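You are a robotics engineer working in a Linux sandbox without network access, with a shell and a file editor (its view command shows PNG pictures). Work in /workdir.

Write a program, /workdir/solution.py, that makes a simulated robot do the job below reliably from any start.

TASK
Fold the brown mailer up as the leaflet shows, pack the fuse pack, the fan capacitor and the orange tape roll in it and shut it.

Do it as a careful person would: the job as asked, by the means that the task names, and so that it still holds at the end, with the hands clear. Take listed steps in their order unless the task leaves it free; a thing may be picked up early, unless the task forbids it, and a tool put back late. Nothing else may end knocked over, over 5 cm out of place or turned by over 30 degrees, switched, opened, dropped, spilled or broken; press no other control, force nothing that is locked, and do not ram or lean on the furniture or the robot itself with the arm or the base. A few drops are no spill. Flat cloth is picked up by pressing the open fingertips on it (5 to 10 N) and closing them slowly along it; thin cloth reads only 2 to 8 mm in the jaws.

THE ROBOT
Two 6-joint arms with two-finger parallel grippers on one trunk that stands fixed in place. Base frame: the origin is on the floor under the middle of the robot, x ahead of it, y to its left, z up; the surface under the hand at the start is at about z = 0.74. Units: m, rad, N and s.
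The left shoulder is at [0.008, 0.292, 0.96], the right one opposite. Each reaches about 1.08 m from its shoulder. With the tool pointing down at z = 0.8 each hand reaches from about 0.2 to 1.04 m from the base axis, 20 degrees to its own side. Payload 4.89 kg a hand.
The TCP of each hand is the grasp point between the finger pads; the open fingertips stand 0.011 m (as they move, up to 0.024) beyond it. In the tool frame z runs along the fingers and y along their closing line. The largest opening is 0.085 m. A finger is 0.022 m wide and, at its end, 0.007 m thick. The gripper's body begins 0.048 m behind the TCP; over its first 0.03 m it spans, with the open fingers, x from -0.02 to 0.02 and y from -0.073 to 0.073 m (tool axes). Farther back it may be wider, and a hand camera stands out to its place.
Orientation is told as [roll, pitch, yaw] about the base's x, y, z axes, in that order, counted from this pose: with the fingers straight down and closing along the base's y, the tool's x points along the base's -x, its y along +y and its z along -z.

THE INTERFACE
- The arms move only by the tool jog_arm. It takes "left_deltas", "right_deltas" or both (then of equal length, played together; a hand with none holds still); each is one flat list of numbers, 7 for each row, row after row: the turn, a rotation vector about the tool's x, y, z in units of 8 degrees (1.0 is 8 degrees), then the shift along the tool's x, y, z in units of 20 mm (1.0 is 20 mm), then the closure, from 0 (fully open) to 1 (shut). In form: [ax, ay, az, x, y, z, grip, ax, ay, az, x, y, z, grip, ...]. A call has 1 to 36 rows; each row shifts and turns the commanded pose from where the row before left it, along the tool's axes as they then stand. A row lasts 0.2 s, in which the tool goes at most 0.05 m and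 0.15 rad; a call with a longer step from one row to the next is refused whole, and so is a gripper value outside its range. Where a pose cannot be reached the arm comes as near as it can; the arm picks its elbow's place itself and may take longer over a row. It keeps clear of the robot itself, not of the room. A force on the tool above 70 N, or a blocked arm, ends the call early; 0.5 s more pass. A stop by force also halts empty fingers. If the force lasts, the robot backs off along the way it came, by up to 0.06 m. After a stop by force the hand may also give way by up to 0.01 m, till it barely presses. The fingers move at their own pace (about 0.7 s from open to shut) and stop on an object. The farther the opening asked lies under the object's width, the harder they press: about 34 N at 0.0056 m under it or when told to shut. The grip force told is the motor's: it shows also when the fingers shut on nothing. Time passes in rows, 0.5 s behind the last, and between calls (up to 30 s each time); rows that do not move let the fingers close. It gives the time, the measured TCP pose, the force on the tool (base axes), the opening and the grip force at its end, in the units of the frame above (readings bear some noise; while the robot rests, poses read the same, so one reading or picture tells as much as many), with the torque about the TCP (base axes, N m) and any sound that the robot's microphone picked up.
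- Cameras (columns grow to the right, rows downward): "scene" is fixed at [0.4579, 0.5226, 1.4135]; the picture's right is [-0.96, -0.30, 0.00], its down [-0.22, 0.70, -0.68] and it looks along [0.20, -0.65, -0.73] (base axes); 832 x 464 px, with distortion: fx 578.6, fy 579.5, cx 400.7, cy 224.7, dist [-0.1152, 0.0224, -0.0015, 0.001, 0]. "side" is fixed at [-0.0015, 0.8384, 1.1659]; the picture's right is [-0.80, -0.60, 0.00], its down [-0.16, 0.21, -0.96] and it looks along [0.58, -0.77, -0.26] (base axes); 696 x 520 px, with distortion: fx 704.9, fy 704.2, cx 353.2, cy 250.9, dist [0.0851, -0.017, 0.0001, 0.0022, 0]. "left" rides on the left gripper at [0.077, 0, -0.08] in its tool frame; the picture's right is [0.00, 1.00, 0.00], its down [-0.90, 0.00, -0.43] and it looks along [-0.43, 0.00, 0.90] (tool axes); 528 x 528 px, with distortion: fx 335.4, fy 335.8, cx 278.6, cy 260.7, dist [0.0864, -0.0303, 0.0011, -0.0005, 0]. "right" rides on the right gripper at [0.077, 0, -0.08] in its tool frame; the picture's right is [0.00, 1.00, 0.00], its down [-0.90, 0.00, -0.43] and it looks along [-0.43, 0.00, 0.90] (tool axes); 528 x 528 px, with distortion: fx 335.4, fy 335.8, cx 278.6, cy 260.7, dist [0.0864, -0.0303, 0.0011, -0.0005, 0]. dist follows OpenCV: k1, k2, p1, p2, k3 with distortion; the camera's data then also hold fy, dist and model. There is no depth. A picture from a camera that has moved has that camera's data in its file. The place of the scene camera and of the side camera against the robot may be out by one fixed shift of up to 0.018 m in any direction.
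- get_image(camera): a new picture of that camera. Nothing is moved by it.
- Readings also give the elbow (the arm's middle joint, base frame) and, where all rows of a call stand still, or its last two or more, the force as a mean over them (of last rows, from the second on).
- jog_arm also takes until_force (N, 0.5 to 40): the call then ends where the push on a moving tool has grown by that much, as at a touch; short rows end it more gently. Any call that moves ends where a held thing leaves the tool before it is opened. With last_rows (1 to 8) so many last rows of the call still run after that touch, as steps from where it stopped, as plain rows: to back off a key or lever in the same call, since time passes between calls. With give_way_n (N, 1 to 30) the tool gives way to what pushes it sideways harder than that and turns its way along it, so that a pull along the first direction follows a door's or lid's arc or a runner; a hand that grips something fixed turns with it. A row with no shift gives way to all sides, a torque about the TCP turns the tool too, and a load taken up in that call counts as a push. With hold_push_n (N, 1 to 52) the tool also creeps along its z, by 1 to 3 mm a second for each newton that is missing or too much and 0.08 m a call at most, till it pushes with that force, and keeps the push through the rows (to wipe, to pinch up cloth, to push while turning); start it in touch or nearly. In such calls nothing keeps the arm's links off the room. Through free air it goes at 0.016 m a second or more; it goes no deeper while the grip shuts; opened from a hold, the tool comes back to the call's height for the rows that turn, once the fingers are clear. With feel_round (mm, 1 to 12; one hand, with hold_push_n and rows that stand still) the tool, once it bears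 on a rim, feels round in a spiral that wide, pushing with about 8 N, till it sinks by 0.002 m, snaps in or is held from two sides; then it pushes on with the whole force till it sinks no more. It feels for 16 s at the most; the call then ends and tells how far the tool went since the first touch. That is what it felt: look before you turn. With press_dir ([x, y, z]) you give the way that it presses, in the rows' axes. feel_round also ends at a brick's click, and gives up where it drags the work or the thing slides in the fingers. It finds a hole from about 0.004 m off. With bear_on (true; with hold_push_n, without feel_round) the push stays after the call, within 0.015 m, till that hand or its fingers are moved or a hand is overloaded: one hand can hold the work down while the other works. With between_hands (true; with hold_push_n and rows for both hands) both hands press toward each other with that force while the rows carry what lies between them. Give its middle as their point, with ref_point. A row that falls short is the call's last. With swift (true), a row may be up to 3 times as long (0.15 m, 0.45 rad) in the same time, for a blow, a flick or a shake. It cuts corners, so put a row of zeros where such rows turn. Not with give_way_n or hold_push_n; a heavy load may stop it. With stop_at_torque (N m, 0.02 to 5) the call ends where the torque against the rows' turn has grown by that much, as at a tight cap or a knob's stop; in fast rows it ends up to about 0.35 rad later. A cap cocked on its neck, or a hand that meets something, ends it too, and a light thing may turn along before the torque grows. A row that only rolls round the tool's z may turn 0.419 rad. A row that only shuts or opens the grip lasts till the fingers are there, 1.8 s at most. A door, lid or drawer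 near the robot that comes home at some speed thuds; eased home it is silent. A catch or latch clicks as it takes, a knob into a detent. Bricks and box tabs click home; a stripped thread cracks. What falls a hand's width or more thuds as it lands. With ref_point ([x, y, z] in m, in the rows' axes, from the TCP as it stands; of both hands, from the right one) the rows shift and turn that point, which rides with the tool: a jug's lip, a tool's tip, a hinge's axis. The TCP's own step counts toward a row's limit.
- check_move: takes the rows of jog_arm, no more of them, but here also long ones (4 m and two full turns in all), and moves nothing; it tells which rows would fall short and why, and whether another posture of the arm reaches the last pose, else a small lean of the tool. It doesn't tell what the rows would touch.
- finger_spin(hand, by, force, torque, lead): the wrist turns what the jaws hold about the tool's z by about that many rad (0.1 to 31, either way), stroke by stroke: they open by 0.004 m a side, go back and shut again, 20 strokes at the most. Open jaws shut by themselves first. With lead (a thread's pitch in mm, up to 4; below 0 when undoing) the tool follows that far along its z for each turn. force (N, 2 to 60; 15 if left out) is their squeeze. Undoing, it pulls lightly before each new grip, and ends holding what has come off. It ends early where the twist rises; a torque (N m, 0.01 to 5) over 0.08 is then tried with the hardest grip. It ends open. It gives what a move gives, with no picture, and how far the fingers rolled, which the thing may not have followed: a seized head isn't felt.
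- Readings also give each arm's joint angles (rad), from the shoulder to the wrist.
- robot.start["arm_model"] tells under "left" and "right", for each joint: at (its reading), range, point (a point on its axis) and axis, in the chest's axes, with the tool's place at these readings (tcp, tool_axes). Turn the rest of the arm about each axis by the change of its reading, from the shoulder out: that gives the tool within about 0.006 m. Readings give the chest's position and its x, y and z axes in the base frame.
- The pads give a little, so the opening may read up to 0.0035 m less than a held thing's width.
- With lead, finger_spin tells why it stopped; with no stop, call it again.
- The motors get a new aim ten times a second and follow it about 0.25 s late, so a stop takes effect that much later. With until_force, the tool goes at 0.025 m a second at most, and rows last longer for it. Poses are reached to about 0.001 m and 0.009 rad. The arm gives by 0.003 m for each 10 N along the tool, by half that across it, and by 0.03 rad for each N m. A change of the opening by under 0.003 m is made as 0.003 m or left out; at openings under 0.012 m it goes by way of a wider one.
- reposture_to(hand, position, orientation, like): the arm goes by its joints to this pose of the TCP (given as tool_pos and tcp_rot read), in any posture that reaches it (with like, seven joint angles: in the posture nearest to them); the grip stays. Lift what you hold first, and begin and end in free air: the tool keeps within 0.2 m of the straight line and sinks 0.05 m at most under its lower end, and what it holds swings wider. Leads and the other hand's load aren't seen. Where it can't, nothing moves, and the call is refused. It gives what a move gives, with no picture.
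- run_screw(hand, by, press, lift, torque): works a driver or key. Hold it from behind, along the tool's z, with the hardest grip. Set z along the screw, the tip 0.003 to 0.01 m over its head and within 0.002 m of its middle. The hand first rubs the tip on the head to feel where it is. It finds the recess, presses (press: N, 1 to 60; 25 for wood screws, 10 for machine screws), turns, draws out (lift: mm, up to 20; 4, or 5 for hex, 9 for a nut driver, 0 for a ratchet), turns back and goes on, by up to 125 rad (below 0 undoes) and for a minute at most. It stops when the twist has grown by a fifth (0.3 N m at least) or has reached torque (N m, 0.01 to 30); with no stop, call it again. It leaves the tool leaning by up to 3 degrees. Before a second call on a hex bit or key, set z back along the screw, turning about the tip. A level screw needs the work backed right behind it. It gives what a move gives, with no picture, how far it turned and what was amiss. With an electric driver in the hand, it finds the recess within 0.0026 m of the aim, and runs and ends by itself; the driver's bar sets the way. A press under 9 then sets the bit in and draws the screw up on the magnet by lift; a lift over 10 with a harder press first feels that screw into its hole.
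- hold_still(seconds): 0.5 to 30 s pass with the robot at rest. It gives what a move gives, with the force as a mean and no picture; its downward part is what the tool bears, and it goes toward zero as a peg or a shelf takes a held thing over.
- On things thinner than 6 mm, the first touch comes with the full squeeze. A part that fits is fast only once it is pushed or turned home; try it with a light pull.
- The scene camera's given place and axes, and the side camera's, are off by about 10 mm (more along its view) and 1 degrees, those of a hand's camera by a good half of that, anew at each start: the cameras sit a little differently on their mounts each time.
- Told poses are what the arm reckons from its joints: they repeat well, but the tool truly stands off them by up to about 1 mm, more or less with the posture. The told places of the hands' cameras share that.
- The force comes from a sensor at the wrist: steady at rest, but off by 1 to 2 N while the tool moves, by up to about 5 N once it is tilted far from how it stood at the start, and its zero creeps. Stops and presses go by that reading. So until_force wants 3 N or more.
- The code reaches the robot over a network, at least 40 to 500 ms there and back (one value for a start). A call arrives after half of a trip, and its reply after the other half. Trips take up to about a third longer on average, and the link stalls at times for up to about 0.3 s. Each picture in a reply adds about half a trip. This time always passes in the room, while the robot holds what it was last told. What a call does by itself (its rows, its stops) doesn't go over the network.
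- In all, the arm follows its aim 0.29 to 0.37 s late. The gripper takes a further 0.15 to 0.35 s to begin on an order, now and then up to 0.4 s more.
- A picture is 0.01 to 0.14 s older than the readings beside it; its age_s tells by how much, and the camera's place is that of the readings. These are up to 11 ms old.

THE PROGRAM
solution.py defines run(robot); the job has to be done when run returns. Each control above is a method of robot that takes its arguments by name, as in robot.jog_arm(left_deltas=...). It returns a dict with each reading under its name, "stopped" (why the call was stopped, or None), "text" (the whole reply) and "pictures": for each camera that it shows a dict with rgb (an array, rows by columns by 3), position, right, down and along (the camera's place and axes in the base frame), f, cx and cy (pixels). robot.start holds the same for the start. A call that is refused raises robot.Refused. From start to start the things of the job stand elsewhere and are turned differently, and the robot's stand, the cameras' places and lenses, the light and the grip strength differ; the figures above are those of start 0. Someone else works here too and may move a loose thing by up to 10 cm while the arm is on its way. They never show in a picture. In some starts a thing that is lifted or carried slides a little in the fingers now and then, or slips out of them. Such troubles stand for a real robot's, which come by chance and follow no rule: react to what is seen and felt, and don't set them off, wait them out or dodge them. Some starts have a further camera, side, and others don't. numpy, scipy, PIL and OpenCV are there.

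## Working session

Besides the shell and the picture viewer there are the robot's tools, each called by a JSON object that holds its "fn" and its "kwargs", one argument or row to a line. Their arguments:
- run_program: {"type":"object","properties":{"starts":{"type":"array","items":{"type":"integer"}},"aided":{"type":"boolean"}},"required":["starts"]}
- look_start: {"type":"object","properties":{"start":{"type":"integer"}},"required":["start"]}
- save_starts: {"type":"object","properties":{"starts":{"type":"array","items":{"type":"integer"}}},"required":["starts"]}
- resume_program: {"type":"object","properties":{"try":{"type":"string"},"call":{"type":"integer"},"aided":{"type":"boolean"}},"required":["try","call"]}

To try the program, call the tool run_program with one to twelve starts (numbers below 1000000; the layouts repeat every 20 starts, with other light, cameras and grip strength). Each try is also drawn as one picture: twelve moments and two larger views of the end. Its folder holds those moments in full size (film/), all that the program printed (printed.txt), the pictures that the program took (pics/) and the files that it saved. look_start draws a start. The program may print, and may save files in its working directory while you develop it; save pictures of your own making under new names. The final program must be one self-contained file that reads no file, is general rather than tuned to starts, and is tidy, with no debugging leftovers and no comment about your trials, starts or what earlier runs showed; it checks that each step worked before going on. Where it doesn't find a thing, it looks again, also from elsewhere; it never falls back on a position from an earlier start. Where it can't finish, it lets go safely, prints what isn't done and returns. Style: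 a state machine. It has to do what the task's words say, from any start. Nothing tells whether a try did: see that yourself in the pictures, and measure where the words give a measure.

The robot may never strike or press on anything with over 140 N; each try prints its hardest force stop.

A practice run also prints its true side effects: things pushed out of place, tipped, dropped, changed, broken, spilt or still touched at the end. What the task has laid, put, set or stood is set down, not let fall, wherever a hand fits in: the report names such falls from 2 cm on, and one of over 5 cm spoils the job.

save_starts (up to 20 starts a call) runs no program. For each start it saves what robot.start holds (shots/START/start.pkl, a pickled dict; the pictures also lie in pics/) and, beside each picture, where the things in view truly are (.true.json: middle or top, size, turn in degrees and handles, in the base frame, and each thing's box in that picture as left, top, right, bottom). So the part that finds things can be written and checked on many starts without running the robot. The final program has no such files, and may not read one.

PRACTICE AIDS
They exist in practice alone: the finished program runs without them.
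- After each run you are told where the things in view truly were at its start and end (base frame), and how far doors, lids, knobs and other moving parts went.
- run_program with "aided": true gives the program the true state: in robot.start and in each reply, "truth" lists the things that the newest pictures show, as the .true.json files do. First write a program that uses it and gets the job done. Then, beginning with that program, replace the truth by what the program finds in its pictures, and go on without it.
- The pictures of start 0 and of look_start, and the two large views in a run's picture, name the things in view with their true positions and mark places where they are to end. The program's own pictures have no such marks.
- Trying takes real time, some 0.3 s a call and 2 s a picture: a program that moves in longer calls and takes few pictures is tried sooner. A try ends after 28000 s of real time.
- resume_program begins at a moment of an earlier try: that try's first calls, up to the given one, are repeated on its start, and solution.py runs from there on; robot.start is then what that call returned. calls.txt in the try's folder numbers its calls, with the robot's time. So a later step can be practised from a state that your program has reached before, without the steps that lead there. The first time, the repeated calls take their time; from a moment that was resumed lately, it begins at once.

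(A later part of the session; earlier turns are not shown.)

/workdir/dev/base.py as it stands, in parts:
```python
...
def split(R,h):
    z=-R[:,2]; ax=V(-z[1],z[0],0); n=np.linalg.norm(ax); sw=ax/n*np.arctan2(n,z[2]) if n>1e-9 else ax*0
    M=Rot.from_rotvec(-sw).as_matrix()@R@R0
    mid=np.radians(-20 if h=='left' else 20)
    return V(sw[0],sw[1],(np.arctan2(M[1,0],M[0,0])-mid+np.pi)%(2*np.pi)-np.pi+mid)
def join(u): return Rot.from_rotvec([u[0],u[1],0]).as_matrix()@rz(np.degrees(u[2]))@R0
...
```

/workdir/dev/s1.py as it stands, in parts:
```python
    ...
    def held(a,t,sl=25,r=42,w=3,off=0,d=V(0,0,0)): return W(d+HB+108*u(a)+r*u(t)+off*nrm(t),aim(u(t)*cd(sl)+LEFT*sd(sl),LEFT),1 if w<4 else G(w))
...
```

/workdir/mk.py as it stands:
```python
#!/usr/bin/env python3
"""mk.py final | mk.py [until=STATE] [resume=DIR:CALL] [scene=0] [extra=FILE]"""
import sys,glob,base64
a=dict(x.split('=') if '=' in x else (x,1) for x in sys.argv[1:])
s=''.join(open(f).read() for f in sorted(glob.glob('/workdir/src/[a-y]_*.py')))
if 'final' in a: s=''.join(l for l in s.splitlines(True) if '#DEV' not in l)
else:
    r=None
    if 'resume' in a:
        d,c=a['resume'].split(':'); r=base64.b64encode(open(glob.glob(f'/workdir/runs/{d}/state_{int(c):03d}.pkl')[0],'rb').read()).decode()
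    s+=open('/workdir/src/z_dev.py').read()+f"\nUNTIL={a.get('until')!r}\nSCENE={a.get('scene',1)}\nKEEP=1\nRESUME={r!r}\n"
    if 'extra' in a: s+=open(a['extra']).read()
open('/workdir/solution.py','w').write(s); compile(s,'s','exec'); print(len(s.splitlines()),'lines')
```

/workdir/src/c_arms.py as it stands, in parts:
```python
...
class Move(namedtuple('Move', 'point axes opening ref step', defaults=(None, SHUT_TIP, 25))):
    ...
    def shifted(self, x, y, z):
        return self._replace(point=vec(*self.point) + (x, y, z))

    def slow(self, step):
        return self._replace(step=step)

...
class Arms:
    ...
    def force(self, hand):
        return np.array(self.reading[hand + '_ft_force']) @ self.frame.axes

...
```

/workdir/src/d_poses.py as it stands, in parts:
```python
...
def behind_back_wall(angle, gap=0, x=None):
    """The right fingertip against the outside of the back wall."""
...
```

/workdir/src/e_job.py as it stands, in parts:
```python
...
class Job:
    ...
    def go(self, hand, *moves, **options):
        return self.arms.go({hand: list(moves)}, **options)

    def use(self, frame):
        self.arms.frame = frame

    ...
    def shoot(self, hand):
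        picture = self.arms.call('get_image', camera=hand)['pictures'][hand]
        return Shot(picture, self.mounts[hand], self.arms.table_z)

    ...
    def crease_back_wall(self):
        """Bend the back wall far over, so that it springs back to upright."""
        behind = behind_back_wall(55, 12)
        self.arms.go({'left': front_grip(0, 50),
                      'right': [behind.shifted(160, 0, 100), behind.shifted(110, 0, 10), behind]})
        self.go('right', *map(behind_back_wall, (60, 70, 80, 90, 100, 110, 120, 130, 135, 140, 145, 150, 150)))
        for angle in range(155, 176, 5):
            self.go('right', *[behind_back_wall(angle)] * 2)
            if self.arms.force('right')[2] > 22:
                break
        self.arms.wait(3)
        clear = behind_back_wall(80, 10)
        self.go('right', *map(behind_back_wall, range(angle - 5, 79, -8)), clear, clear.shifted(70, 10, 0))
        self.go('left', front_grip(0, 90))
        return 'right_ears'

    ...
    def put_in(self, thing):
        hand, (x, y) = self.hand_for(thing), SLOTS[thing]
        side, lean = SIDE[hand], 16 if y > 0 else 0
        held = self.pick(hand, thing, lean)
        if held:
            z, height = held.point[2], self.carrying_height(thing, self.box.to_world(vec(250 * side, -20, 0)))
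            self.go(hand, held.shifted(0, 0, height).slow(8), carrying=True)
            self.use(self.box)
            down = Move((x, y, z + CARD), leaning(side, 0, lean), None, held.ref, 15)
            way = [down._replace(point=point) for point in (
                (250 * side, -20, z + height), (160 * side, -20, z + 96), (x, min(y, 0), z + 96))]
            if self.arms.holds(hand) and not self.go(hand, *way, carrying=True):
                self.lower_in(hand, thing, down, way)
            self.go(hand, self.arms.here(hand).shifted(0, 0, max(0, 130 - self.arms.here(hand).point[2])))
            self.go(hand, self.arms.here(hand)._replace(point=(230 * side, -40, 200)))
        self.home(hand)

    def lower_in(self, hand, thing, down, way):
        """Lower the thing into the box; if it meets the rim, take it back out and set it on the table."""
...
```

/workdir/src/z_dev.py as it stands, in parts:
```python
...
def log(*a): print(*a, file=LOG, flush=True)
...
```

```bash
cd /workdir; awk '/== pack after call 217/,/== pack after call 264/' runs/046_start26/log.txt | cut -c1-220 | grep -v ' pic '; echo; awk '/== pack after call 170/,/== pack after call 209/' runs/046_start22/log.txt | cut -c1-220 | grep -v ' pic ';  awk '/== pack after call 269/,/== pack after call 295/' runs/046_start22/log.txt | cut -c1-220 | grep -v ' pic '
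```

```text
== pack after call 217 box [590 3 -90] edge [500 0 0] lfe90 lbe90 lo90 lt93 li86 rfe90 ro90 rt92 ri88 |[2 -2 1] y-0 t0 {'fuse': '[780 280 45]', 'fan ': '[850 -268 0]', 'oran': '[765 -340 -45]'} 64 {} true {'fuse': '[-275
218 look_into_box:1194 r[571 -146 400]e[1 1 0]w85.1/0 F[0 0 0][0 0 -1] F90 B89 L-10 rfe90 rbe90 ro90 rt92 ri88 |[2 -2 1] y-0 t0 
219 look_into_box:1195 r[571 2 400]e[1 0 0]w85.1/0 F[0 0 0][0 0 -1] F90 B89 L-10 lbe90 lt93 li86 rt92 ri88 |[2 -2 1] y-0 t0 
221 look_into_box:1196 r[479 -380 279]e[-1 0 -1]w85.1/0 F[0 0 0][0 0 0] lfe90 lbe90 lo90 lt93 li86 rfe90 ro90 rt92 ri88 |[2 -2 1] y-0 t0 
inside ['orange tape roll']
222 scan:799 l[559 270 560]e[-1 0 0]w85.1/0 r[560 -270 560]e[0 0 0]w85.1/0 F[0 0 0][0 0 -1] L-10 lt93 rt92 |[1 -2 1] y-1 t0 
225 scan:799 l[640 270 520]e[0 0 0]w85.1/0 r[640 -270 521]e[0 0 1]w85.1/0 F[0 0 0][0 0 0] L-10 lt93 rt92 |[1 -2 1] y-1 t0 
sides -592.0 652.0
228 pack:1221 l[479 380 280]e[-1 0 0]w85.1/0 r[480 -379 279]e[0 1 -1]w85.1/0 F[0 0 0][0 1 0] lfe90 lo90 lt93 li86 rfe90 rbe90 ro90 rt92 ri88 |[1 -2 1] y-1 t0 
229 pick:972 l[780 281 114]e[0 0 -1]w85.1/0 F[0 0 0][0 0 0] F90 B89 L-10 lfe90 lbe90 lo90 lt93 li86 |[1 -2 1] y-1 t0 
231 pick:981 l[779 279 34]e[0 0 0]w85.1/0 F[0 0 1][0 0 -1] F90 B89 L-10 lfe90 lbe90 lo90 lt93 li86 |[1 -2 1] y-1 t0 
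232 pick:982 l[779 279 8]e[0 0 0]w85.1/0 F[0 0 1][0 1 -1] F90 B89 L-10 lfe90 lbe90 lo90 lt93 li86 |[1 -2 1] y-1 t0 
233 pick:984 l[780 280 3]e[0 0 0]w68.4/0 F[0 0 1][0 0 -1] F90 B89 L-10 lfe90 lbe90 lo90 lt93 li86 |[1 -2 1] y-1 t0 
234 pick:984 l[780 280 3]e[0 0 0]w65.4/0 F[0 0 1][0 0 -1] F90 B89 L-10 lfe90 lbe90 lo90 lt93 li86 |[1 -2 1] y-1 t0 
235 pick:987 l[762 261 98]e[0 1 -1]w85.1/0 F[0 0 0][0 0 -1] F90 B89 L-10 lfe90 lbe90 lo90 lt93 li86 |[1 -2 1] y-1 t0 
236 put_in:1258 l[480 380 280]e[0 0 0]w85.1/0 F[0 0 0][0 0 0] lfe90 lbe90 lo90 lt93 li86 rfe90 ro90 rt92 ri88 |[1 -2 1] y-1 t0 
== pack after call 237 box [590 2 -89] edge [500 0 0] lfe90 lbe90 lo90 lt93 li86 rfe90 ro90 rt92 ri88 |[1 -2 1] y-1 t0 {'fuse': '[779 279 47]', 'fan ': '[849 -268 0]'} 56 {} true {'fuse': '[-195 179 9]', 'fan ': '[276 26
238 look_into_box:1194 r[571 -147 399]e[1 1 -1]w85.1/0 F[0 0 0][0 0 -1] F90 B89 L-10 rfe90 rbe90 ro90 rt92 ri88 |[1 -2 1] y-1 t0 
239 look_into_box:1195 r[570 2 401]e[0 0 1]w85.1/0 F[0 0 0][0 0 -1] F90 B89 L-10 lbe90 lt93 li86 rt92 ri88 |[1 -2 1] y-1 t0 
241 look_into_box:1196 r[480 -380 280]e[0 0 0]w85.1/0 F[0 0 0][0 0 0] lfe90 lbe90 lo90 lt93 li86 rfe90 ro90 rt92 ri88 |[1 -2 1] y-1 t0 
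inside ['orange tape roll']
242 scan:799 l[560 270 560]e[0 0 0]w85.1/0 r[560 -271 560]e[0 -1 0]w85.1/0 F[-1 0 0][0 0 -1] L-10 lt93 rt92 |[2 -2 1] y-0 t0 
245 scan:799 l[641 271 520]e[1 1 0]w85.1/0 r[641 -271 521]e[1 -1 1]w85.1/0 F[-1 0 0][0 0 0] L-10 lt93 rt92 |[2 -2 1] y-0 t0 
sides -592.0 652.0
248 pack:1221 l[480 380 281]e[0 0 1]w85.1/0 r[480 -380 280]e[0 0 0]w85.1/0 F[0 0 0][0 1 0] lfe90 lbe90 lo90 lt93 li86 rfe90 ro90 rt92 ri88 |[2 -2 1] y-0 t0 
249 pick:972 l[767 200 114]e[0 1 -1]w85.1/0 F[-1 0 0][0 0 0] F90 B89 L-10 lfe90 lbe90 lo90 lt93 li86 |[2 -2 1] y-0 t0 
251 pick:981 l[766 201 34]e[0 1 0]w85.1/0 F[0 0 0][0 0 0] F90 B89 L-10 lfe90 lbe90 lo90 lt93 li86 rbe90 |[2 -2 1] y-0 t0 
252 pick:982 l[766 200 8]e[0 -1 0]w85.1/0 F[0 0 1][0 0 0] F90 B89 L-10 lfe90 lbe90 lo90 lt93 li86 rbe90 |[2 -2 1] y-0 t0 
253 pick:984 l[767 201 3]e[0 -1 0]w69.5/5 F[0 0 1][0 0 0] F90 B89 L-10 lfe90 lbe90 lo90 lt93 li86 rbe90 |[2 -2 1] y-0 t0 
254 pick:984 l[767 201 3]e[0 -1 1]w69.2/12 F[0 0 1][0 0 0] F90 B89 L-10 lfe90 lbe90 lo90 lt93 li86 rbe90 |[2 -2 1] y-0 t0 
255 put_in:1249 l[766 200 18]e[0 0 0]w69.2/12 F[0 0 -1][0 0 0] F90 B89 L-10 lfe90 lbe90 lo90 lt93 li86 rbe90 |[2 -2 1] y-0 t0 
256 put_in:1254 l[-7 0 104]e[0 0 0]w69.2/11 F[0 0 -1][0 0 0] F90 B90 L-10 lfe90 lbe90 lo90 lt93 li86 rt92 |[148 -31 9] y8 t5 
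257 lower_in:1263 l[-7 24 38]e[0 0 2]w69.2/11 F[-1 1 5][0 0 0] F90 B90 L-10 lfe90 lbe90 lo90 lt93 li86 rbe90 |[153 -22 2] y2 t0 
258 set_down:1008 l[-7 25 38]e[0 -1 29]w69.2/12 F[-1 1 2][0 0 0] F90 B90 L-11 lfe90 lbe90 lo90 lt93 li86 rbe90 |[153 -22 3] y2 t1 stopped in row 3 (left hand): TOUCH
259 set_down:1009 l[-7 26 33]e[1 -1 0]w76.8/0 F[-1 1 4][0 0 0] F90 B90 L-10 lfe90 lbe90 lo90 lt93 li86 ri88 |[153 -22 2] y2 t0 
260 lower_in:1268 l[-6 -1 124]e[1 -1 -1]w76.8/0 F[0 0 -1][1 0 0] F90 B90 L-10 lfe90 lbe90 lo90 lt93 li86 rt92 |[153 -22 1] y2 t0 
261 put_in:1256 l[-5 -1 130]e[0 0 0]w76.8/0 F[0 0 -1][1 0 0] F90 B90 L-10 lfe90 lbe90 lo90 lt93 li86 rt92 |[153 -22 1] y2 t0 
262 put_in:1257 l[-230 -39 202]e[0 1 2]w76.8/0 F[0 0 0][0 0 0] L-10 lo90 lt93 rfe90 rbe90 ro90 rt92 ri88 |[153 -22 1] y2 t0 
263 put_in:1258 l[481 379 282]e[1 -1 2]w85.1/0 F[0 0 0][0 0 0] F90 B90 L-10 lt93 rfe90 rbe90 ro90 rt92 ri88 |[153 -22 1] y2 t0 
== pack after call 264 box [590 3 -90] edge [500 0 0] F90 B90 L-10 lt93 rfe90 rbe90 ro90 rt92 ri88 |[153 -22 1] y2 t0 {'fuse': '[766 200 45]', 'fan ': '[851 -269 0]'} 53 {} true {'fuse': '[-6 24 9]', 'fan ': '[276 261 9]

== pack after call 170 box [560 0 -90] edge [448 0 0] lfe90 lbe90 lo90 lt93 li86 rfe90 ro90 rt92 ri88 |[-1 1 1] y0 t0 {'oran': '[837 -359 1]', 'fuse': '[735 401 -75]', 'fan ': '[688 -412 1]'}  {} true {'fuse': '[-404 181
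171 look_into_box:1194 r[540 -149 399]e[0 1 -1]w85.1/0 F[0 0 -1][0 1 -1] F90 B89 L-7 rfe90 rbe90 ro90 rt92 ri88 |[-1 1 1] y0 t0 
172 look_into_box:1195 r[540 0 400]e[0 0 0]w85.1/0 F[0 0 0][0 1 0] F90 B89 L-7 lt93 li86 rbe90 rt92 ri88 |[-1 1 1] y0 t0 
174 look_into_box:1196 r[480 -381 280]e[0 -1 0]w85.1/0 F[1 0 0][0 1 0] lfe90 lbe90 lo90 lt93 li86 rfe90 ro90 rt92 ri88 |[-1 1 1] y0 t0 
inside []
175 scan:799 l[561 270 560]e[1 0 0]w85.1/0 r[559 -270 559]e[-1 0 -1]w85.1/0 F[0 -1 -1][0 2 0] L-7 lt93 rt92 |[0 -2 1] y-0 t0 
178 scan:799 l[639 270 519]e[-1 0 -1]w85.1/0 r[640 -269 521]e[0 1 1]w85.1/0 F[1 1 0][0 0 0] L-7 lt93 rt92 |[0 -2 1] y-0 t0 
sides -592.0 652.0
181 pack:1221 l[480 380 280]e[0 0 0]w85.1/0 r[480 -381 280]e[0 -1 0]w85.1/0 F[1 0 0][0 0 -1] lfe90 lbe90 lo90 lt93 li86 rfe90 ro90 rt92 ri88 |[0 -2 1] y-0 t0 
182 pick:972 r[835 -352 114]e[0 0 -1]w85.1/0 F[0 0 0][0 1 -1] lfe90 lo90 lt93 li86 rbe90 ro90 rt92 ri88 |[0 -2 1] y-0 t0 
184 pick:981 r[834 -352 32]e[0 0 1]w82.3/0 F[0 0 0][0 0 0] lfe90 lo90 lt93 rfe90 rbe90 ro90 rt92 ri88 |[0 -2 1] y-0 t0 
185 pick:982 r[835 -352 4]e[0 0 -1]w82.3/0 F[0 0 0][0 0 0] lfe90 lo90 lt93 rfe90 rbe90 ro90 rt92 ri88 |[0 -2 1] y-0 t0 
186 pick:984 r[835 -352 2]e[0 0 0]w51.4/16 F[0 0 0][0 0 0] lfe90 lo90 lt93 rfe90 rbe90 ro90 rt92 ri88 |[0 -2 1] y-0 t0 
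187 put_in:1249 r[835 -352 16]e[0 0 1]w51.4/17 F[0 0 -1][0 0 -2] lfe90 lo90 lt93 rfe90 rbe90 ro90 rt92 ri88 |[0 -2 1] y-0 t0 
188 put_in:1254 r[197 -20 66]e[181 0 -35]w53.2/2 F[0 0 0][-1 0 -1] F90 B89 L-7 lt93 rfe90 rbe90 ro90 rt92 ri88 |[0 -2 1] y-0 t0 stopped in row 27 (right hand): the held thing left the tool; the commanded pose is now the 
189 put_in:1256 r[197 -20 130]e[0 0 0]w50.4/0 F[0 0 0][-1 0 -1] F90 B89 L-7 lt93 rfe90 rbe90 ro90 rt92 ri88 |[0 -2 1] y-0 t0 
190 put_in:1257 r[230 -40 199]e[0 0 -1]w50.4/0 F[0 0 0][0 0 -1] F90 B89 L-7 rfe90 rbe90 ro90 rt92 ri88 |[0 -2 1] y-0 t0 
191 put_in:1258 r[480 -380 279]e[0 0 -1]w85.1/0 F[0 0 0][0 1 -1] lfe90 lo90 lt93 li86 rfe90 rbe90 ro90 rt92 ri88 |[0 -2 1] y-0 t0 
== pack after call 192 box [563 1 -90] edge [448 0 0] lfe90 lo90 lt93 li86 rfe90 rbe90 ro90 rt92 ri88 |[0 -2 1] y-0 t0 {'oran': '[834 -352 -45]', 'fuse': '[742 404 -76]', 'fan ': '[685 -403 0]'} 58 {} true {'fuse': '[-40
193 look_into_box:1194 r[544 -148 400]e[0 1 0]w85.1/0 F[0 0 -1][0 1 -1] F90 B89 L-7 rfe90 rbe90 ro90 rt92 ri88 |[0 -2 1] y-0 t0 
194 look_into_box:1195 r[544 0 400]e[1 -1 0]w85.1/0 F[0 0 0][0 1 0] F90 B89 L-7 lbe90 lt93 rbe90 rt92 ri88 |[0 -2 1] y-0 t0 
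196 look_into_box:1196 r[479 -381 280]e[-1 -1 0]w85.1/0 F[0 0 -1][0 1 -1] lfe90 lbe90 lo90 lt93 li86 rfe90 ro90 rt92 ri88 |[0 -2 1] y-0 t0 
inside []
197 scan:799 l[558 269 560]e[-2 -1 0]w85.1/0 r[560 -270 560]e[0 0 0]w85.1/0 F[0 -2 -1][0 2 0] L-7 lt93 rt92 |[0 -2 1] y-0 t0 
200 scan:799 l[640 270 520]e[0 0 0]w85.1/0 r[641 -270 521]e[1 0 1]w85.1/0 F[1 0 0][-1 0 0] L-7 lt93 rt92 |[0 -2 1] y-0 t0 
sides -592.0 652.0
203 pack:1221 l[480 380 279]e[0 0 -1]w85.1/0 r[480 -380 280]e[0 0 0]w85.1/0 F[0 0 0][0 0 0] lfe90 lbe90 lo90 lt93 li86 rfe90 ro90 rt92 ri88 |[0 -2 1] y-0 t0 
204 drag_clear:1236 r[213 -21 33]e[-1 -1 0]w0.0/30 F[0 1 0][0 0 0] F90 B89 L-7 li86 rfe90 rbe90 ro90 rt92 ri88 |[0 -2 1] y-0 t0 
205 drag_clear:1237 r[214 -19 19]e[0 1 11]w0.0/30 F[0 1 0][0 1 1] F90 B89 L-7 li86 rfe90 rbe90 ro90 rt92 ri88 |[0 -2 1] y-0 t0 stopped in row 8 (right hand): TOUCH
206 drag_clear:1239 r[270 -19 20]e[0 0 2]w0.0/30 F[0 0 0][0 2 5] F90 B89 L-7 rfe90 rbe90 ro90 rt92 ri88 |[0 -2 1] y-0 t0 
207 drag_clear:1240 r[270 -20 119]e[0 -1 0]w0.0/30 F[0 0 0][0 1 0] F90 B89 L-7 rfe90 rbe90 ro90 rt92 ri88 |[0 -2 1] y-0 t0 
208 drag_clear:1241 r[480 -379 280]e[0 1 0]w85.1/0 F[0 0 -1][0 1 -1] lfe90 lbe90 lo90 lt93 li86 rfe90 ro90 rt92 ri88 |[0 -2 1] y-0 t0 
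== pack after call 209 box [563 1 -90] edge [448 0 0] lfe90 lbe90 lo90 lt93 li86 rfe90 ro90 rt92 ri88 |[0 -2 1] y-0 t0 {'oran': '[543 -213 -90]', 'fuse': '[741 404 -76]', 'fan ': '[684 -404 0]'} 54 {} true {'fuse': '[-40
== pack after call 269 box [563 1 -90] edge [448 0 0] lfe90 lbe90 lo90 lt93 li86 rfe90 ro90 rt92 ri88 |[1 -2 1] y-0 t0 {'fuse': '[739 403 -76]', 'fan ': '[683 -403 0]'} 60 {} true {'fuse': '[-7 25 12]', 'fan ': '[409 112
270 look_into_box:1194 r[542 -148 400]e[-1 1 0]w85.1/0 F[1 0 0][0 1 -1] F90 B89 L-7 rfe90 rbe90 ro90 rt92 ri88 |[1 -2 1] y-0 t0 
271 look_into_box:1195 r[543 0 400]e[0 0 0]w85.1/0 F[0 0 0][0 1 0] F90 B89 L-7 lbe90 lt93 rbe90 rt92 ri88 |[1 -2 1] y-0 t0 
273 look_into_box:1196 r[480 -381 280]e[0 -1 0]w85.1/0 F[0 0 0][0 1 -1] lfe90 lbe90 lo90 lt93 li86 rfe90 ro90 rt92 ri88 |[1 -2 1] y-0 t0 
inside ['fuse pack', 'orange tape roll']
274 scan:799 l[560 270 560]e[0 0 0]w85.1/0 r[559 -268 560]e[-1 2 0]w85.1/0 F[0 -2 -1][0 1 0] L-7 lt93 rt92 |[1 -2 1] y-0 t0 
277 scan:799 l[640 269 521]e[0 -1 1]w85.1/0 r[640 -270 520]e[0 0 0]w85.1/0 F[0 0 0][0 0 -1] L-7 lt93 rt92 |[1 -2 1] y-0 t0 
sides -592.0 652.0
280 pack:1221 l[479 379 280]e[-1 -1 0]w85.1/0 r[481 -380 279]e[1 0 -1]w85.1/0 F[0 0 0][0 1 -1] lfe90 lo90 lt93 li86 rfe90 rbe90 ro90 rt92 ri88 |[1 -2 1] y-0 t0 
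281 pick:972 r[685 -402 115]e[0 1 0]w85.1/0 F[0 0 0][0 1 -1] lfe90 lo90 lt93 li86 rfe90 rbe90 ro90 rt92 ri88 |[1 -2 1] y-0 t0 
283 pick:981 r[683 -406 31]e[0 0 0]w77.3/0 F[0 0 0][0 1 -1] lfe90 lo90 lt93 li86 rfe90 rbe90 ro90 rt92 ri88 |[1 -2 1] y-0 t0 
284 pick:982 r[682 -406 4]e[-1 0 -1]w77.3/0 F[0 0 0][0 0 -1] lfe90 lo90 lt93 li86 rfe90 rbe90 ro90 rt92 ri88 |[1 -2 1] y-0 t0 
285 pick:984 r[682 -406 2]e[-1 0 -1]w46.9/18 F[0 0 0][0 0 0] lfe90 lo90 lt93 li86 rfe90 rbe90 ro90 rt92 ri88 |[1 -2 1] y-0 t0 
286 put_in:1249 r[683 -406 14]e[0 0 -1]w46.9/18 F[0 0 0][0 0 -1] lfe90 lo90 lt93 li86 rfe90 rbe90 ro90 rt92 ri88 |[1 -2 1] y-0 t0 
287 put_in:1254 r[-19 -21 101]e[0 0 0]w47.3/18 F[0 0 0][-1 0 -1] F90 B89 L-7 lfe90 lbe90 lo90 lt93 li86 rt92 |[1 -2 1] y-0 t0 
288 lower_in:1263 r[-19 -23 35]e[0 0 2]w47.3/18 F[0 0 0][-1 -2 5] F90 B89 L-7 lfe90 lbe90 lo90 lt93 li86 rfe90 rt92 ri88 |[1 -2 1] y-0 t0 
289 set_down:1008 r[-19 -22 15]e[0 -1 9]w47.3/18 F[0 0 -1][-1 0 0] F90 B89 lfe90 lbe90 lo90 lt93 li86 rfe90 ro90 rt92 ri88 |[1 5 1] y-0 t0 stopped in row 7 (right hand): TOUCH
290 set_down:1009 r[-19 -22 13]e[0 0 0]w54.2/0 F[0 0 0][-1 0 -1] F90 B89 lfe90 lbe90 lo90 lt93 li86 rfe90 ro90 rt92 ri88 |[1 5 1] y-0 t0 
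291 lower_in:1268 r[-19 -20 125]e[0 1 0]w54.2/0 F[0 0 0][-1 0 -1] F90 B89 L-7 lfe90 lbe90 lo90 lt93 li86 rt92 |[1 5 1] y-0 t0 
292 put_in:1256 r[-19 -20 130]e[0 0 0]w54.2/0 F[0 0 0][-1 0 -1] F90 B89 L-7 lfe90 lbe90 lo90 lt93 li86 rt92 |[1 5 1] y-0 t0 
293 put_in:1257 r[230 -39 199]e[0 1 -1]w54.2/0 F[0 0 -1][-1 0 -1] F90 B89 L-7 lt93 rfe90 rbe90 ro90 rt92 ri88 |[1 5 1] y-0 t0 
294 put_in:1258 r[481 -380 281]e[1 0 1]w85.1/0 F[0 0 0][0 1 -1] lfe90 lbe90 lo90 lt93 li86 rfe90 ro90 rt92 ri88 |[1 5 1] y-0 t0 
== pack after call 295 box [563 1 -90] edge [448 0 0] lfe90 lo90 lt93 li86 rfe90 rbe90 ro90 rt92 ri88 |[1 5 1] y-0 t0 {'fan ': '[682 -406 0]'} 62 {} true {'fuse': '[-7 35 12]', 'fan ': '[-17 -3 18]', 'oran': '[44 -14 12]
```

```bash
cd /workdir; for s in 36 37 22 26 29 39; do echo "#### $s"; grep -E 'roll_side' runs/046_start$s/log.txt | grep -cE 'roll_side' ; done; grep -E 'roll_side' runs/046_start36/log.txt | head -34 | sed -E 's/ [lr][fb]e90//g; s/ t0( |$)/ /; s/ y-?0 / /;s/roll_side://; s/F90 B[0-9]+ L-[0-9]+//' | cut -c1-150; echo; grep -E 'roll_side' runs/046_start29/log.txt | head -18 | sed -E 's/ [lr][fb]e90//g; s/ t0( |$)/ /; s/ y-?0 / /;s/roll_side://' | cut -c1-170
```

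```text
#### 36
108
#### 37
71
#### 22
32
#### 26
26
#### 29
30
#### 39
31
137 1132 r[98 0 51]e[0 0 0]w74.2/0 F[-5 1 0][3 0 2] F89 B78 L-5 rfe99 rbe91 ro91 rt23 ri12 |[-3 1 4] y1 t2 
138 1134 r[43 0 67]e[0 0 0]w57.1/1 F[-2 1 0][1 0 2] F89 B78 L-5 rfe97 rbe92 ro90 rt51 ri59 |[-2 1 4] y1 t2 
139 1134 r[53 0 46]e[-1 0 0]w40.3/1 F[-1 1 0][-1 0 2] F89 B78 L-5 rfe95 rbe89 ro88 rt65 ri75 |[-1 1 4] t2 
140 1134 r[66 -1 35]e[0 -1 0]w26.7/1 F[0 1 0][-2 0 2] F89 B78 L-5 rfe92 rbe89 ro89 rt64 ri95 |[-1 1 4] t2 
141 1136 r[81 14 18]e[0 0 0]w30.0/0 F[-1 1 0][-1 0 0] F88 B78 L-5 rfe91 rbe89 ro89 rt60 ri103 |[-1 1 4] t2 
142 1136 r[84 15 18]e[-1 0 0]w20.8/1 F[1 2 0][-2 -1 -1] F88 B78 L-5 rbe89 ro90 rt60 ri109 |[-1 1 4] t2 
143 1136 r[88 14 17]e[0 0 -1]w15.2/4 F[0 1 0][-2 0 0] F88 B79 lbe-9 ro90 rt60 ri114 |[0 0 4] t2 
144 1136 r[90 15 17]e[0 0 -1]w9.2/6 F[-1 1 0][0 0 0] F88 B79 lbe-9 ro90 rt60 ri120 |[-1 1 4] t2 
145 1139 r[89 15 15]e[0 1 5]w9.6/7 F[-2 1 0][0 -2 10] F88 B79 lbe-9 ro90 rt58 ri121 |[-1 1 4] t2 
146 1139 r[89 15 14]e[0 1 7]w9.2/7 F[-2 1 0][1 -2 15] F88 B79 lbe-9 ro90 rt59 ri120 |[-1 1 4] t1 
147 1139 r[89 15 14]e[0 1 10]w9.2/7 F[-2 2 0][3 -5 20] F88 B80 lbe-9 ro90 rt60 ri120 |[-1 1 4] t1 
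148 1139 r[89 15 13]e[-1 1 12]w9.6/7 F[-3 2 0][5 -8 25] F88 B80 lbe-9 ro90 rt61 ri119 |[-2 2 4] t1 
149 1139 r[89 15 12]e[-1 1 14]w9.6/7 F[-2 4 -1][5 -7 30] F89 B80 lbe-9 ro90 rt63 ri117 |[-2 2 4] t1 
150 1139 r[89 15 12]e[-1 1 17]w9.2/7 F[-1 4 0][4 -9 36] F89 B80 lbe-9 ro90 rt64 ri115 |[-2 2 4] t2 
151 1139 r[88 15 11]e[-1 1 19]w9.6/7 F[-1 4 0][4 -10 42] F89 B81 lbe-9 ro90 rt68 ri112 |[-2 2 4] t2 
152 1142 r[89 -7 88]e[0 0 0]w22.1/0 F[-2 1 0][0 0 0] F88 B80 L-5 rbe86 ro61 rt37 ri72 |[-1 0 4] t2 
153 1144 r[85 -1 78]e[-3 -1 16]w0.0/10 F[2 4 -1][-1 -12 37] F89 B80 L-5 rbe93 ro52 rt36 ri81 |[-1 1 4] t2 
154 1145 r[88 0 110]e[0 0 0]w0.0/16 F[-1 1 0][0 1 0] F88 B80 L-5 rbe85 ro51 rt36 ri71 |[-2 1 4] t2 
155 1150 r[156 0 15]e[2 0 4]w52.5/4 F[-4 1 -1][6 -3 12] F90 B80 lbe-9 rbe85 ro67 rt36 ri71 |[-4 1 4] y1 t2 
156 1132 r[99 0 52]e[1 0 0]w70.3/0 F[-3 2 0][2 0 1] F88 B78 L-5 rbe88 ro84 rt36 ri71 |[-1 1 4] t2 
157 1134 r[44 -1 67]e[0 -1 0]w57.1/1 F[-3 2 -1][2 0 1] F88 B78 L-5 rbe88 ro84 rt39 ri76 |[-1 1 4] t2 
158 1134 r[54 0 46]e[0 0 0]w38.3/1 F[-2 1 -1][0 0 2] F88 B78 L-5 rbe89 ro88 rt48 ri95 |[-1 1 4] t2 
159 1134 r[66 -1 35]e[0 -1 0]w25.7/0 F[-1 1 -1][-1 0 1] F88 B78 L-5 rbe89 ro89 rt53 ri108 |[-1 1 4] t2 
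160 1136 r[81 15 18]e[0 0 0]w29.7/0 F[-1 1 0][-1 0 0] F88 B78 L-5 rbe89 ro90 rt54 ri109 |[-1 1 4] t2 
161 1136 r[85 15 18]e[0 0 0]w20.1/0 F[0 1 0][-1 0 -1] F87 B78 L-5 ro90 rt54 ri115 |[0 1 4] t2 
162 1136 r[88 14 18]e[0 0 0]w13.9/2 F[0 1 0][-2 0 0] F88 B79 lbe-9 ro90 rt55 ri120 |[0 0 4] t2 
163 1136 r[90 15 18]e[1 0 0]w9.6/7 F[0 1 0][-1 -1 0] F88 B79 lbe-9 ro90 rt58 ri121 |[0 1 4] t2 
164 1139 r[89 15 16]e[0 1 6]w9.9/7 F[-1 1 -1][1 -2 10] F88 B79 lbe-9 ro90 rt58 ri121 |[0 1 4] t2 
165 1139 r[90 15 15]e[0 1 8]w9.6/7 F[-1 1 -1][1 -2 15] F88 B79 lbe-9 ro90 rt58 ri121 |[-1 1 4] t2 
166 1139 r[89 15 14]e[0 1 10]w9.2/6 F[-2 2 0][3 -4 22] F88 B79 lbe-9 ro90 rt60 ri120 |[-1 2 4] t1 
167 1139 r[89 15 14]e[0 1 13]w9.2/6 F[-2 3 -1][4 -7 27] F88 B80 lbe-9 ro90 rt60 ri119 |[-1 2 4] t1 
168 1139 r[89 15 12]e[0 0 14]w9.2/6 F[-1 5 -1][5 -8 30] F89 B80 lbe-9 ro90 rt63 ri117 |[-1 2 4] t1 
169 1139 r[89 15 12]e[0 0 17]w9.2/6 F[-1 4 -1][5 -9 36] F89 B80 lbe-9 ro90 rt64 ri116 |[-1 2 4] t1 
170 1139 r[89 15 12]e[-1 1 20]w9.2/7 F[0 4 -1][4 -10 42] F89 B81 lbe-9 ro90 rt67 ri113 |[-1 2 4] t1 

136 1132 r[98 0 52]e[0 0 1]w74.1/0 F[-3 0 0][1 -1 1] F87 B80 L-7 rfe98 rbe92 ro91 rt24 ri12 |[-3 0 7] y1 t3 
137 1134 r[43 0 67]e[0 0 0]w59.6/2 F[0 0 0][-1 -1 4] F88 B80 L-7 rfe96 rbe91 ro90 rt62 ri58 |[-3 1 7] t3 
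138 1134 r[54 -1 45]e[0 -1 -1]w40.5/1 F[0 0 0][-1 0 2] F88 B80 L-7 rfe93 rbe89 ro88 rt64 ri78 |[-2 0 7] t3 
139 1134 r[66 0 35]e[0 0 0]w25.3/1 F[1 0 0][-2 -1 1] F87 B80 L-7 rfe91 rbe89 ro89 rt64 ri98 |[-2 0 7] t3 
140 1136 r[80 15 18]e[-1 0 0]w29.7/0 F[1 1 0][-1 -1 2] F87 B80 L-7 rfe91 rbe89 ro89 rt62 ri101 |[-2 0 7] t3 
141 1136 r[85 14 18]e[0 0 0]w20.0/0 F[1 0 0][-1 -1 0] F87 B80 lbe-12 rbe89 ro90 rt62 ri109 |[-2 0 7] t3 
142 1136 r[88 15 18]e[0 0 0]w13.1/1 F[2 0 0][-1 -2 1] F87 B80 lbe-12 ro90 rt62 ri115 |[-2 0 7] t3 
143 1136 r[89 14 18]e[0 0 0]w9.7/6 F[0 0 0][0 -1 1] F87 B80 lbe-11 ro90 rt62 ri118 |[-1 0 7] t3 
144 1139 r[89 15 15]e[-1 1 5]w9.7/6 F[0 1 0][2 -3 13] F88 B80 lbe-11 ro90 rt62 ri118 |[-2 0 7] t3 
145 1139 r[89 15 15]e[-1 1 8]w9.9/7 F[0 1 0][3 -5 18] F88 B80 lbe-11 ro90 rt63 ri117 |[-2 0 7] t3 
146 1139 r[89 15 14]e[-1 0 10]w9.9/7 F[1 2 0][1 -7 22] F88 B81 lbe-11 ro90 rt64 ri116 |[-2 0 6] t3 
147 1139 r[89 15 13]e[-1 1 12]w9.9/7 F[2 3 -1][2 -9 28] F89 B81 lbe-11 ro90 rt67 ri113 |[-2 1 6] t3 
148 1139 r[89 15 12]e[-1 0 14]w10.3/7 F[2 3 -2][3 -9 32] F89 B81 lbe-11 ro90 rt69 ri111 |[-2 1 6] t3 
149 1139 r[89 15 11]e[-1 0 16]w10.3/7 F[2 4 -2][4 -10 38] F89 B81 lbe-11 ro90 rt72 ri108 |[-2 1 6] t3 
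150 1139 r[88 15 11]e[-1 1 19]w10.3/8 F[2 4 -2][4 -11 42] F89 B82 lbe-11 ro90 rt77 ri104 |[-2 1 7] t3 
151 1142 r[89 -8 87]e[0 0 0]w21.6/0 F[0 0 0][0 -1 0] F88 B82 L-7 ro90 rt72 ri107 |[-2 0 7] t3 
152 1144 r[88 -1 76]e[0 -1 14]w0.0/19 F[2 4 0][2 -12 36] F89 B82 L-7 ro90 rt82 ri98 |[-3 1 7] t3 heard: click, click
153 1145 r[88 0 110]e[0 0 0]w0.0/18 F[0 0 0][0 0 0] F89 B88 L-8 ro90 rt82 ri97 |[-2 0 8] t3 
```

```bash
cd /workdir; ls runs | tr '\n' ' ' | tail -c 900; cat > dev/roll_stats.py <<'E'
import sys,glob,re
for d in sorted(glob.glob('/workdir/runs/'+sys.argv[1])):
    L=[l for l in open(d+'/log.txt') if 'roll_side' in l or 'press_wall' in l]
    out=[];cur=None
    for l in L:
        m=re.match(r'(\d+) \w+:(\d+) ([lr])\[(-?\d+) (-?\d+) (-?\d+)\]e\[(.*?)\]w([\d.]+)/(\d+) F\[(.*?)\]\[(.*?)\]',l)
        if not m: continue
        h=m.group(3); F=list(map(int,m.group(10 if h=='l' else 11).split())); t=re.search(h+r't(-?\d+)',l); o=re.search(' '+h+r'o(-?\d+)',l)
        tl=re.search(r'\|\[(.*?)\] y(-?\d+) t(\d+)',l); B=re.search(r' B(\d+)',l)
        z=int(m.group(6))
        if abs(int(m.group(4)))>95 and abs(int(m.group(4)))<101: cur=[f"{h} t{tl and tl.group(3)} B{B and B.group(1)}:"]; out.append(cur)
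        if cur is not None and (F[2]>7 or 'click' in l) and abs(int(m.group(4)))<100: cur.append(f"{'T' if z>60 else ''}{F[2]}>{t and t.group(1)}"+('*' if 'click' in l else '')+('' if o and int(o.group(1))>85 else '!'))
    print(d.split('/')[-1])
    for c in out: print('   ',' '.join(c))
E
python3 dev/roll_stats.py '04[3-6]*'
```

```text
002_start3 003_start2 004_start2 005_start2 006_start2 007_start2 008_start2 009_start2 010_start2 011_start2 012_start2 013_start2 014_start2 015_start2 016_start2 017_start2 018_start2 019_start2 020_start2 021_start3 022_start3 023_start3 024_start3 025_start3 026_start3 027_start3 028_start3 029_start3 030_start3 031_start3 032_start3 033_start3 034_start3 035_start3 036_start3 037_start11 037_start16 037_start18 037_start5 037_start8 037_start9 038_start3 039_start3 040_start0 040_start11 040_start13 040_start8 041_start0 042_start1 042_start10 042_start12 042_start15 042_start4 042_start7 043_start1 044_start1 045_start10 045_start12 045_start14 045_start17 046_start22 046_start26 046_start29 046_start36 046_start37 046_start39 043_start1
    r t0 B80: 9>68 10>68 10>68 10>68 10>69 12>69 16>69 21>71 25>73
044_start1
    r t0 B80: 12>65 17>67 23>70 30>74 34>79 39>84* T31>94
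    l t1 BNone: 8>69 13>69 19>69 26>69 34>70 38>70 43>70 T36>70
    l t0 BNone: 3>80* T30>95
045_start10
    r t0 B83: 8>78 10>80* T33>94
    l t1 BNone: 17>80* T30>95
045_start12
    r t1 B81: 15>71 22>71 28>72 32>77 32>80 33>80* T28>94
    l t1 BNone: 21>80* T29>95
045_start14
    r t1 B83: 10>79 10>80* T30>94
    l t1 BNone: 0>80* 10>81 T30>94
045_start17
046_start22
    r t1 B80: 13>64 16>65 19>66 23>68 26>71 37>76 40>81* T32>94
    l t1 BNone: 14>79 16>80* T30>94
046_start26
    r t0 B83: 18>78 9>80* T32>94
    l t1 BNone: 17>81* T31>94
046_start29
    r t3 B80: 13>62 18>63 22>64 28>67 32>69 38>72 42>77 T36>82*
    l t1 BNone: 13>81* T32>95
046_start36
    r t2 B78: 10>58 15>59 20>60 25>61 30>63 36>64 42>68 T37>36!
    r t2 B78: 10>58 15>58 22>60 27>60 30>63 36>64 42>67 T38>36!
    r t2 B80: 8>60 14>61 18>63 24>64 30>67 35>70 41>73 T38>36!
    r t2 B80: 8>62 13>65 17>67 22>68 29>72 33>76 41>80* T32>94
    l t1 BNone: 8>69 11>69 16>69 23>69 30>69 34>69 41>69 T37>70
    l t0 BNone: 7>80* T30>94
046_start37
    r t1 B80: 17>62 22>62 22>63 24>64 29>65 34>68 41>70 T36>38!
    r t0 B81: 16>60 23>61 29>62 31>65 31>67 36>69 42>72 T37>38!
    r t0 B82: 14>62 20>62 27>63 30>65 30>68 34>72 39>76 T-1>79* T31>94
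    l t1 BNone: 13>80 14>80* T30>94
046_start39
    r t0 B81: 17>68 18>69 19>70 24>70 29>72 36>76 41>80* T32>94
    l t1 BNone: 14>80* T30>94
```

```bash
cd /workdir; for s in 046_start36 046_start37 046_start26 045_start10 046_start29; do echo "#### $s"; grep -E 'crease_back_wall:|bend_flap|fold_ears|straighten|raise_side' runs/$s/log.txt | head -36 | python3 -c "
import sys,re
o=[]
for l in sys.stdin:
    m=re.match(r'(\d+) (\w\w\w)\w+:',l); B=re.search(r' B(\d+)',l); F=re.search(r'F\[.*?\]\[(.*?)\]',l)
    o.append(f\"{m.group(2)} B{B and B.group(1)}\"+(f'[{F.group(1)}]' if max(abs(int(v)) for v in F.group(1).split())>2 else ''))
print(', '.join(o[:27]))"; done
```

```text
#### 046_start36
cre B63, cre B139[6 7 11], cre B142[8 9 16], cre B144[8 8 23], cre B83, cre B79, fol B79, ben B71, ben B70, fol B70, fol B70, ben B71, ben B71, fol B71, str B71, str B93[3 5 3], str B83, rai B80, rai B80, rai B79, rai B79, rai B78, fol B88, ben B89, ben B89, fol B89, fol B89
#### 046_start37
cre B65[2 -1 3], cre B140[7 11 9], cre B143[9 9 15], cre B146[11 8 24], cre B85, cre B82, fol B82, ben B70, ben B69, fol B69, fol B70, ben B70, ben B70, fol B70, str B70, str B93[3 3 3], str B84, rai B82, rai B82, rai B82[8 1 5], rai B80[3 -1 1], rai B80, fol B88, ben B88, ben B88, fol B88, fol B88
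#### 046_start26
cre B65[1 -3 -2], cre B140[7 12 7], cre B143[10 9 14], cre B146[9 8 21], cre B148[13 6 28], cre B87, cre B85, fol B85, ben B74[1 -3 0], ben B74, fol B74, fol B74[1 -3 0], ben B74, ben B74, fol B74[0 -3 -1], str B74[0 -3 -2], str B93[2 3 0], str B87, rai B85[1 -3 0], rai B85, rai B84[6 -2 3], rai B83, rai B83[2 -3 0], fol B88, ben B89, ben B89, fol B89
#### 045_start10
cre B64, cre B140[5 12 10], cre B144[7 11 17], cre B146[10 9 22], cre B149[11 9 30], cre B88, cre B85, fol B85, ben B74, ben B74, fol B74, fol B74, ben B74, ben B74, fol B74, str B74, str B93[2 4 1], str B87, rai B85, rai B85, rai B85[6 3 3], rai B84, rai B83, fol B88, ben B88[1 3 0], ben B88, fol B88
#### 046_start29
cre B63[-3 0 0], cre B139[4 7 10], cre B142[4 7 16], cre B144[6 7 22], cre B147[7 7 28], cre B84[-3 0 0], cre B80[-3 0 0], fol B80, ben B71[-1 -2 3], ben B71, fol B71, fol B71, ben B71, ben B71, fol B71, str B71[-3 0 0], str B93[0 5 2], str B84[-3 0 0], rai B81, rai B81, rai B80[0 -1 3], rai B80, rai B80, fol B88, ben B89, ben B89, fol B89
```

```bash
cd /workdir; grep -E 'crease_back_wall:|bend_flap|straighten' runs/046_start36/log.txt | head -14 | cut -c1-160; grep -E 'raise_walls:' runs/046_start36/log.txt | cut -c1-160; python3 - <<'E'
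import pickle,glob
f=sorted(glob.glob('/workdir/runs/046_start36/pic_*.pkl'))[-1]
for t in pickle.load(open(f,'rb'))[2]:
    if 'back wall' in t['name'] or 'right back ear' in t['name'] or 'right wall top' in t['name']: print(t)
E
```

```text
109 crease_back_wall:1075 l[-30 -81 33]e[0 0 -1]w2.6/15 r[65 110 34]e[0 0 0]w0.0/16 F[0 0 -2][1 1 1] F49 B63 |[0 -3 3] y0 t1 
110 crease_back_wall:1077 r[22 11 41]e[2 4 5]w0.0/16 F[-4 -8 -2][6 7 11] F52 B139 L-7 rbe-5 |[0 -8 2] y-1 t0 
111 crease_back_wall:1079 r[21 9 39]e[3 5 8]w0.0/16 F[-5 -8 -2][8 9 16] F52 B142 L-11 rbe-10 |[0 -8 1] y-1 t0 
112 crease_back_wall:1079 r[20 7 37]e[3 6 11]w0.0/16 F[-5 -8 -2][8 8 23] F52 B144 L-16 rbe-16 |[0 -8 1] y-1 t0 
114 crease_back_wall:1084 r[126 96 55]e[1 0 1]w0.0/16 F[0 0 -2][0 0 2] F49 B83 L-5 rbe-9 |[0 -3 3] y0 t2 
115 crease_back_wall:1085 l[-30 -53 44]e[0 1 0]w3.3/15 F[-2 1 0][0 0 2] F87 B79 L-5 lbe-9 rbe-9 |[-1 1 4] y0 t3 
118 bend_flap:1099 r[57 37 26]e[0 0 0]w0.0/16 F[-3 2 0][0 -2 2] F88 B71 L-5 rbe151 |[-1 1 4] y1 t2 
120 bend_flap:1102 r[204 32 52]e[1 0 0]w0.0/16 F[-2 1 0][0 -1 1] F88 B70 lbe-9 rbe85 |[-1 1 4] y0 t2 
123 bend_flap:1099 r[57 -36 42]e[0 1 1]w0.0/16 F[-2 0 0][1 1 1] F88 B71 lbe-9 rfe170 rbe85 |[-1 0 4] y0 t2 
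125 bend_flap:1102 r[203 -32 71]e[0 0 -1]w0.0/16 F[-2 1 0][0 0 1] F88 B71 lbe-9 rfe97 rbe85 |[-1 1 4] y0 t2 
127 straighten_back_wall:1090 r[65 102 42]e[0 0 -1]w0.0/16 F[-2 1 0][1 1 1] F88 B71 L-5 lbe-9 rfe97 rbe85 |[-1 1 4] y0 t2 
128 straighten_back_wall:1091 r[66 57 62]e[1 2 1]w0.0/16 F[-4 -4 0][3 5 3] F91 B93 L-5 lbe-9 rfe97 rbe85 |[0 -3 4] y-1 t0 
130 straighten_back_wall:1093 r[261 0 100]e[1 0 0]w0.0/15 F[-2 1 0][1 1 1] F88 B83 L-5 lbe-9 rfe97 rbe85 |[-1 1 4] y0 t2 
218 bend_flap:1099 l[-56 37 26]e[0 0 0]w0.0/16 F[-2 0 -3][0 1 0] B89 lbe168 rfe90 rbe90 ro90 rt93 ri88 |[-1 1 2] y0 t0 
87 raise_walls:1018 l[-30 -137 56]e[0 0 0]w40.3/0 r[45 105 14]e[0 0 0]w0.0/16 F[1 -1 -1][1 0 1]  |[-1 0 2] y0 t0 
88 raise_walls:1019 l[-30 -126 0]e[0 0 0]w40.3/0 r[45 106 10]e[0 1 5]w0.0/10 F[2 -1 -1][1 -3 14]  |[-1 0 2] y0 t0 
89 raise_walls:1020 r[45 106 10]e[0 1 8]w0.0/10 F[2 -1 -2][1 -2 20]  |[-1 0 2] y0 t0 
90 raise_walls:1020 r[45 106 10]e[-1 2 9]w0.0/10 F[2 -1 -2][0 0 22]  |[-1 0 2] y0 t0 
91 raise_walls:1021 l[-29 -33 125]e[1 0 0]w40.9/1 F[2 -2 -3][0 -1 23] F6 B46 |[0 17 41] y0 t46 
92 raise_walls:1023 l[-30 71 151]e[0 1 1]w9.9/1 F[-2 0 1][0 0 23] F4 B94 |[-1 58 55] y0 t94 
93 raise_walls:1025 l[-30 66 151]e[0 -1 0]w2.6/15 F[0 0 2][0 0 22] B95 |[-1 59 55] y0 t95 
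94 raise_walls:1028 r[265 106 160]e[0 0 0]w0.0/17 F[-3 0 4][0 0 1] B95 |[-1 59 55] y0 t95 
95 raise_walls:1032 l[-30 68 151]e[0 1 0]w3.3/15 F[-2 2 1][0 0 0] F12 B82 |[-2 72 55] y0 t83 
96 raise_walls:1033 l[-31 170 99]e[-1 1 2]w3.3/15 F[-3 4 8][0 0 1] F4 B137 |[-2 102 39] y0 t137 
98 raise_walls:1035 l[-31 29 149]e[-1 1 0]w2.6/15 F[-1 1 -1][0 0 1] B78 |[-1 45 59] y0 t80 
99 raise_walls:1038 l[-29 27 148]e[1 -1 -1]w2.6/15 F[-2 1 0][1 0 1] B78 |[0 43 58] y0 t80 
100 raise_walls:1039 l[-30 -54 44]e[0 0 1]w3.3/16 F[-1 1 2][0 0 1] F86 B62 |[-1 1 5] y0 t3 
101 raise_walls:1040 l[-30 -33 38]e[0 0 0]w3.3/16 F[-1 2 2][0 0 1] F117 B62 |[-1 4 4] y0 t3 
103 raise_walls:1042 l[-31 -54 44]e[-1 0 0]w2.6/15 F[-2 2 0][0 0 1] F87 B63 |[-2 1 5] y0 t3 
{'name': 'brown mailer right wall top', 'centre': [0.588, -0.09, 0.815], 'moves': 'turns', 'axis': [-1.0, -0.01, 0.0], 'pivot': [0.588, -0.094, 0.815], 'now': 89.8, 'shut_open': [90.0, 0.0]}
```

```bash
cd /workdir; python3 - <<'E'
import re
p='src/e_job.py'; s=open(p).read()
s=s.replace("""            if self.arms.force('right')[2] > 22:
                break""","""            if self.arms.force('right')[2] > 36:
                break""").replace("for angle in range(155, 176, 5):\n            self.go('right', *[behind_back_wall(angle)] * 2)","for angle in range(155, 196, 5):\n            self.go('right', *[behind_back_wall(angle)] * 2)")
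s=s.replace("""            self.go(hand, held.shifted(0, 0, height).slow(8), carrying=True)
            self.use(self.box)""","""            self.shoot(hand)  #DEV
            self.go(hand, held.shifted(0, 0, height).slow(8), carrying=True)
            self.use(self.box)""").replace("""                self.lower_in(hand, thing, down, way)
""","""                self.shoot(hand)  #DEV
                self.lower_in(hand, thing, down, way)
""")
open(p,'w').write(s)
E
ls runs/046_start36/state_* runs/046_start22/state_* | xargs -n1 basename | tr '\n' ' '; grep '^==' runs/046_start36/log.txt | cut -c1-40 | sed -n 8,18p; ./mk.py resume=046_start22:269 until=wings
```

```text
state_000.pkl state_006.pkl state_011.pkl state_017.pkl state_027.pkl state_033.pkl state_036.pkl state_042.pkl state_045.pkl state_052.pkl state_064.pkl state_082.pkl state_086.pkl state_094.pkl state_109.pkl state_133.pkl state_147.pkl state_170.pkl state_192.pkl state_209.pkl state_240.pkl state_269.pkl state_295.pkl state_300.pkl state_316.pkl state_323.pkl state_341.pkl state_000.pkl state_006.pkl state_011.pkl state_017.pkl state_039.pkl state_045.pkl state_049.pkl state_055.pkl state_058.pkl state_064.pkl state_067.pkl state_074.pkl state_086.pkl state_104.pkl state_108.pkl state_116.pkl state_131.pkl state_213.pkl state_227.pkl state_268.pkl state_299.pkl state_326.pkl state_354.pkl state_359.pkl state_375.pkl state_382.pkl state_400.pkl == slide after call 55 box [624 35 -141]
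== survey after call 58 box [624 35 -141
== slide after call 64 box [590 0 -102] 
== survey after call 67 box [590 0 -102]
== measure after call 74 box [586 -11 -9
== raise_walls after call 86 box [586 -1
== check_place after call 104 box [587 0
== crease_back_wall after call 108 box [
== right_ears after call 116 box [587 0 
== right_side after call 131 box [587 0 
== left_ears after call 213 box [587 0 -
1432 lines
```

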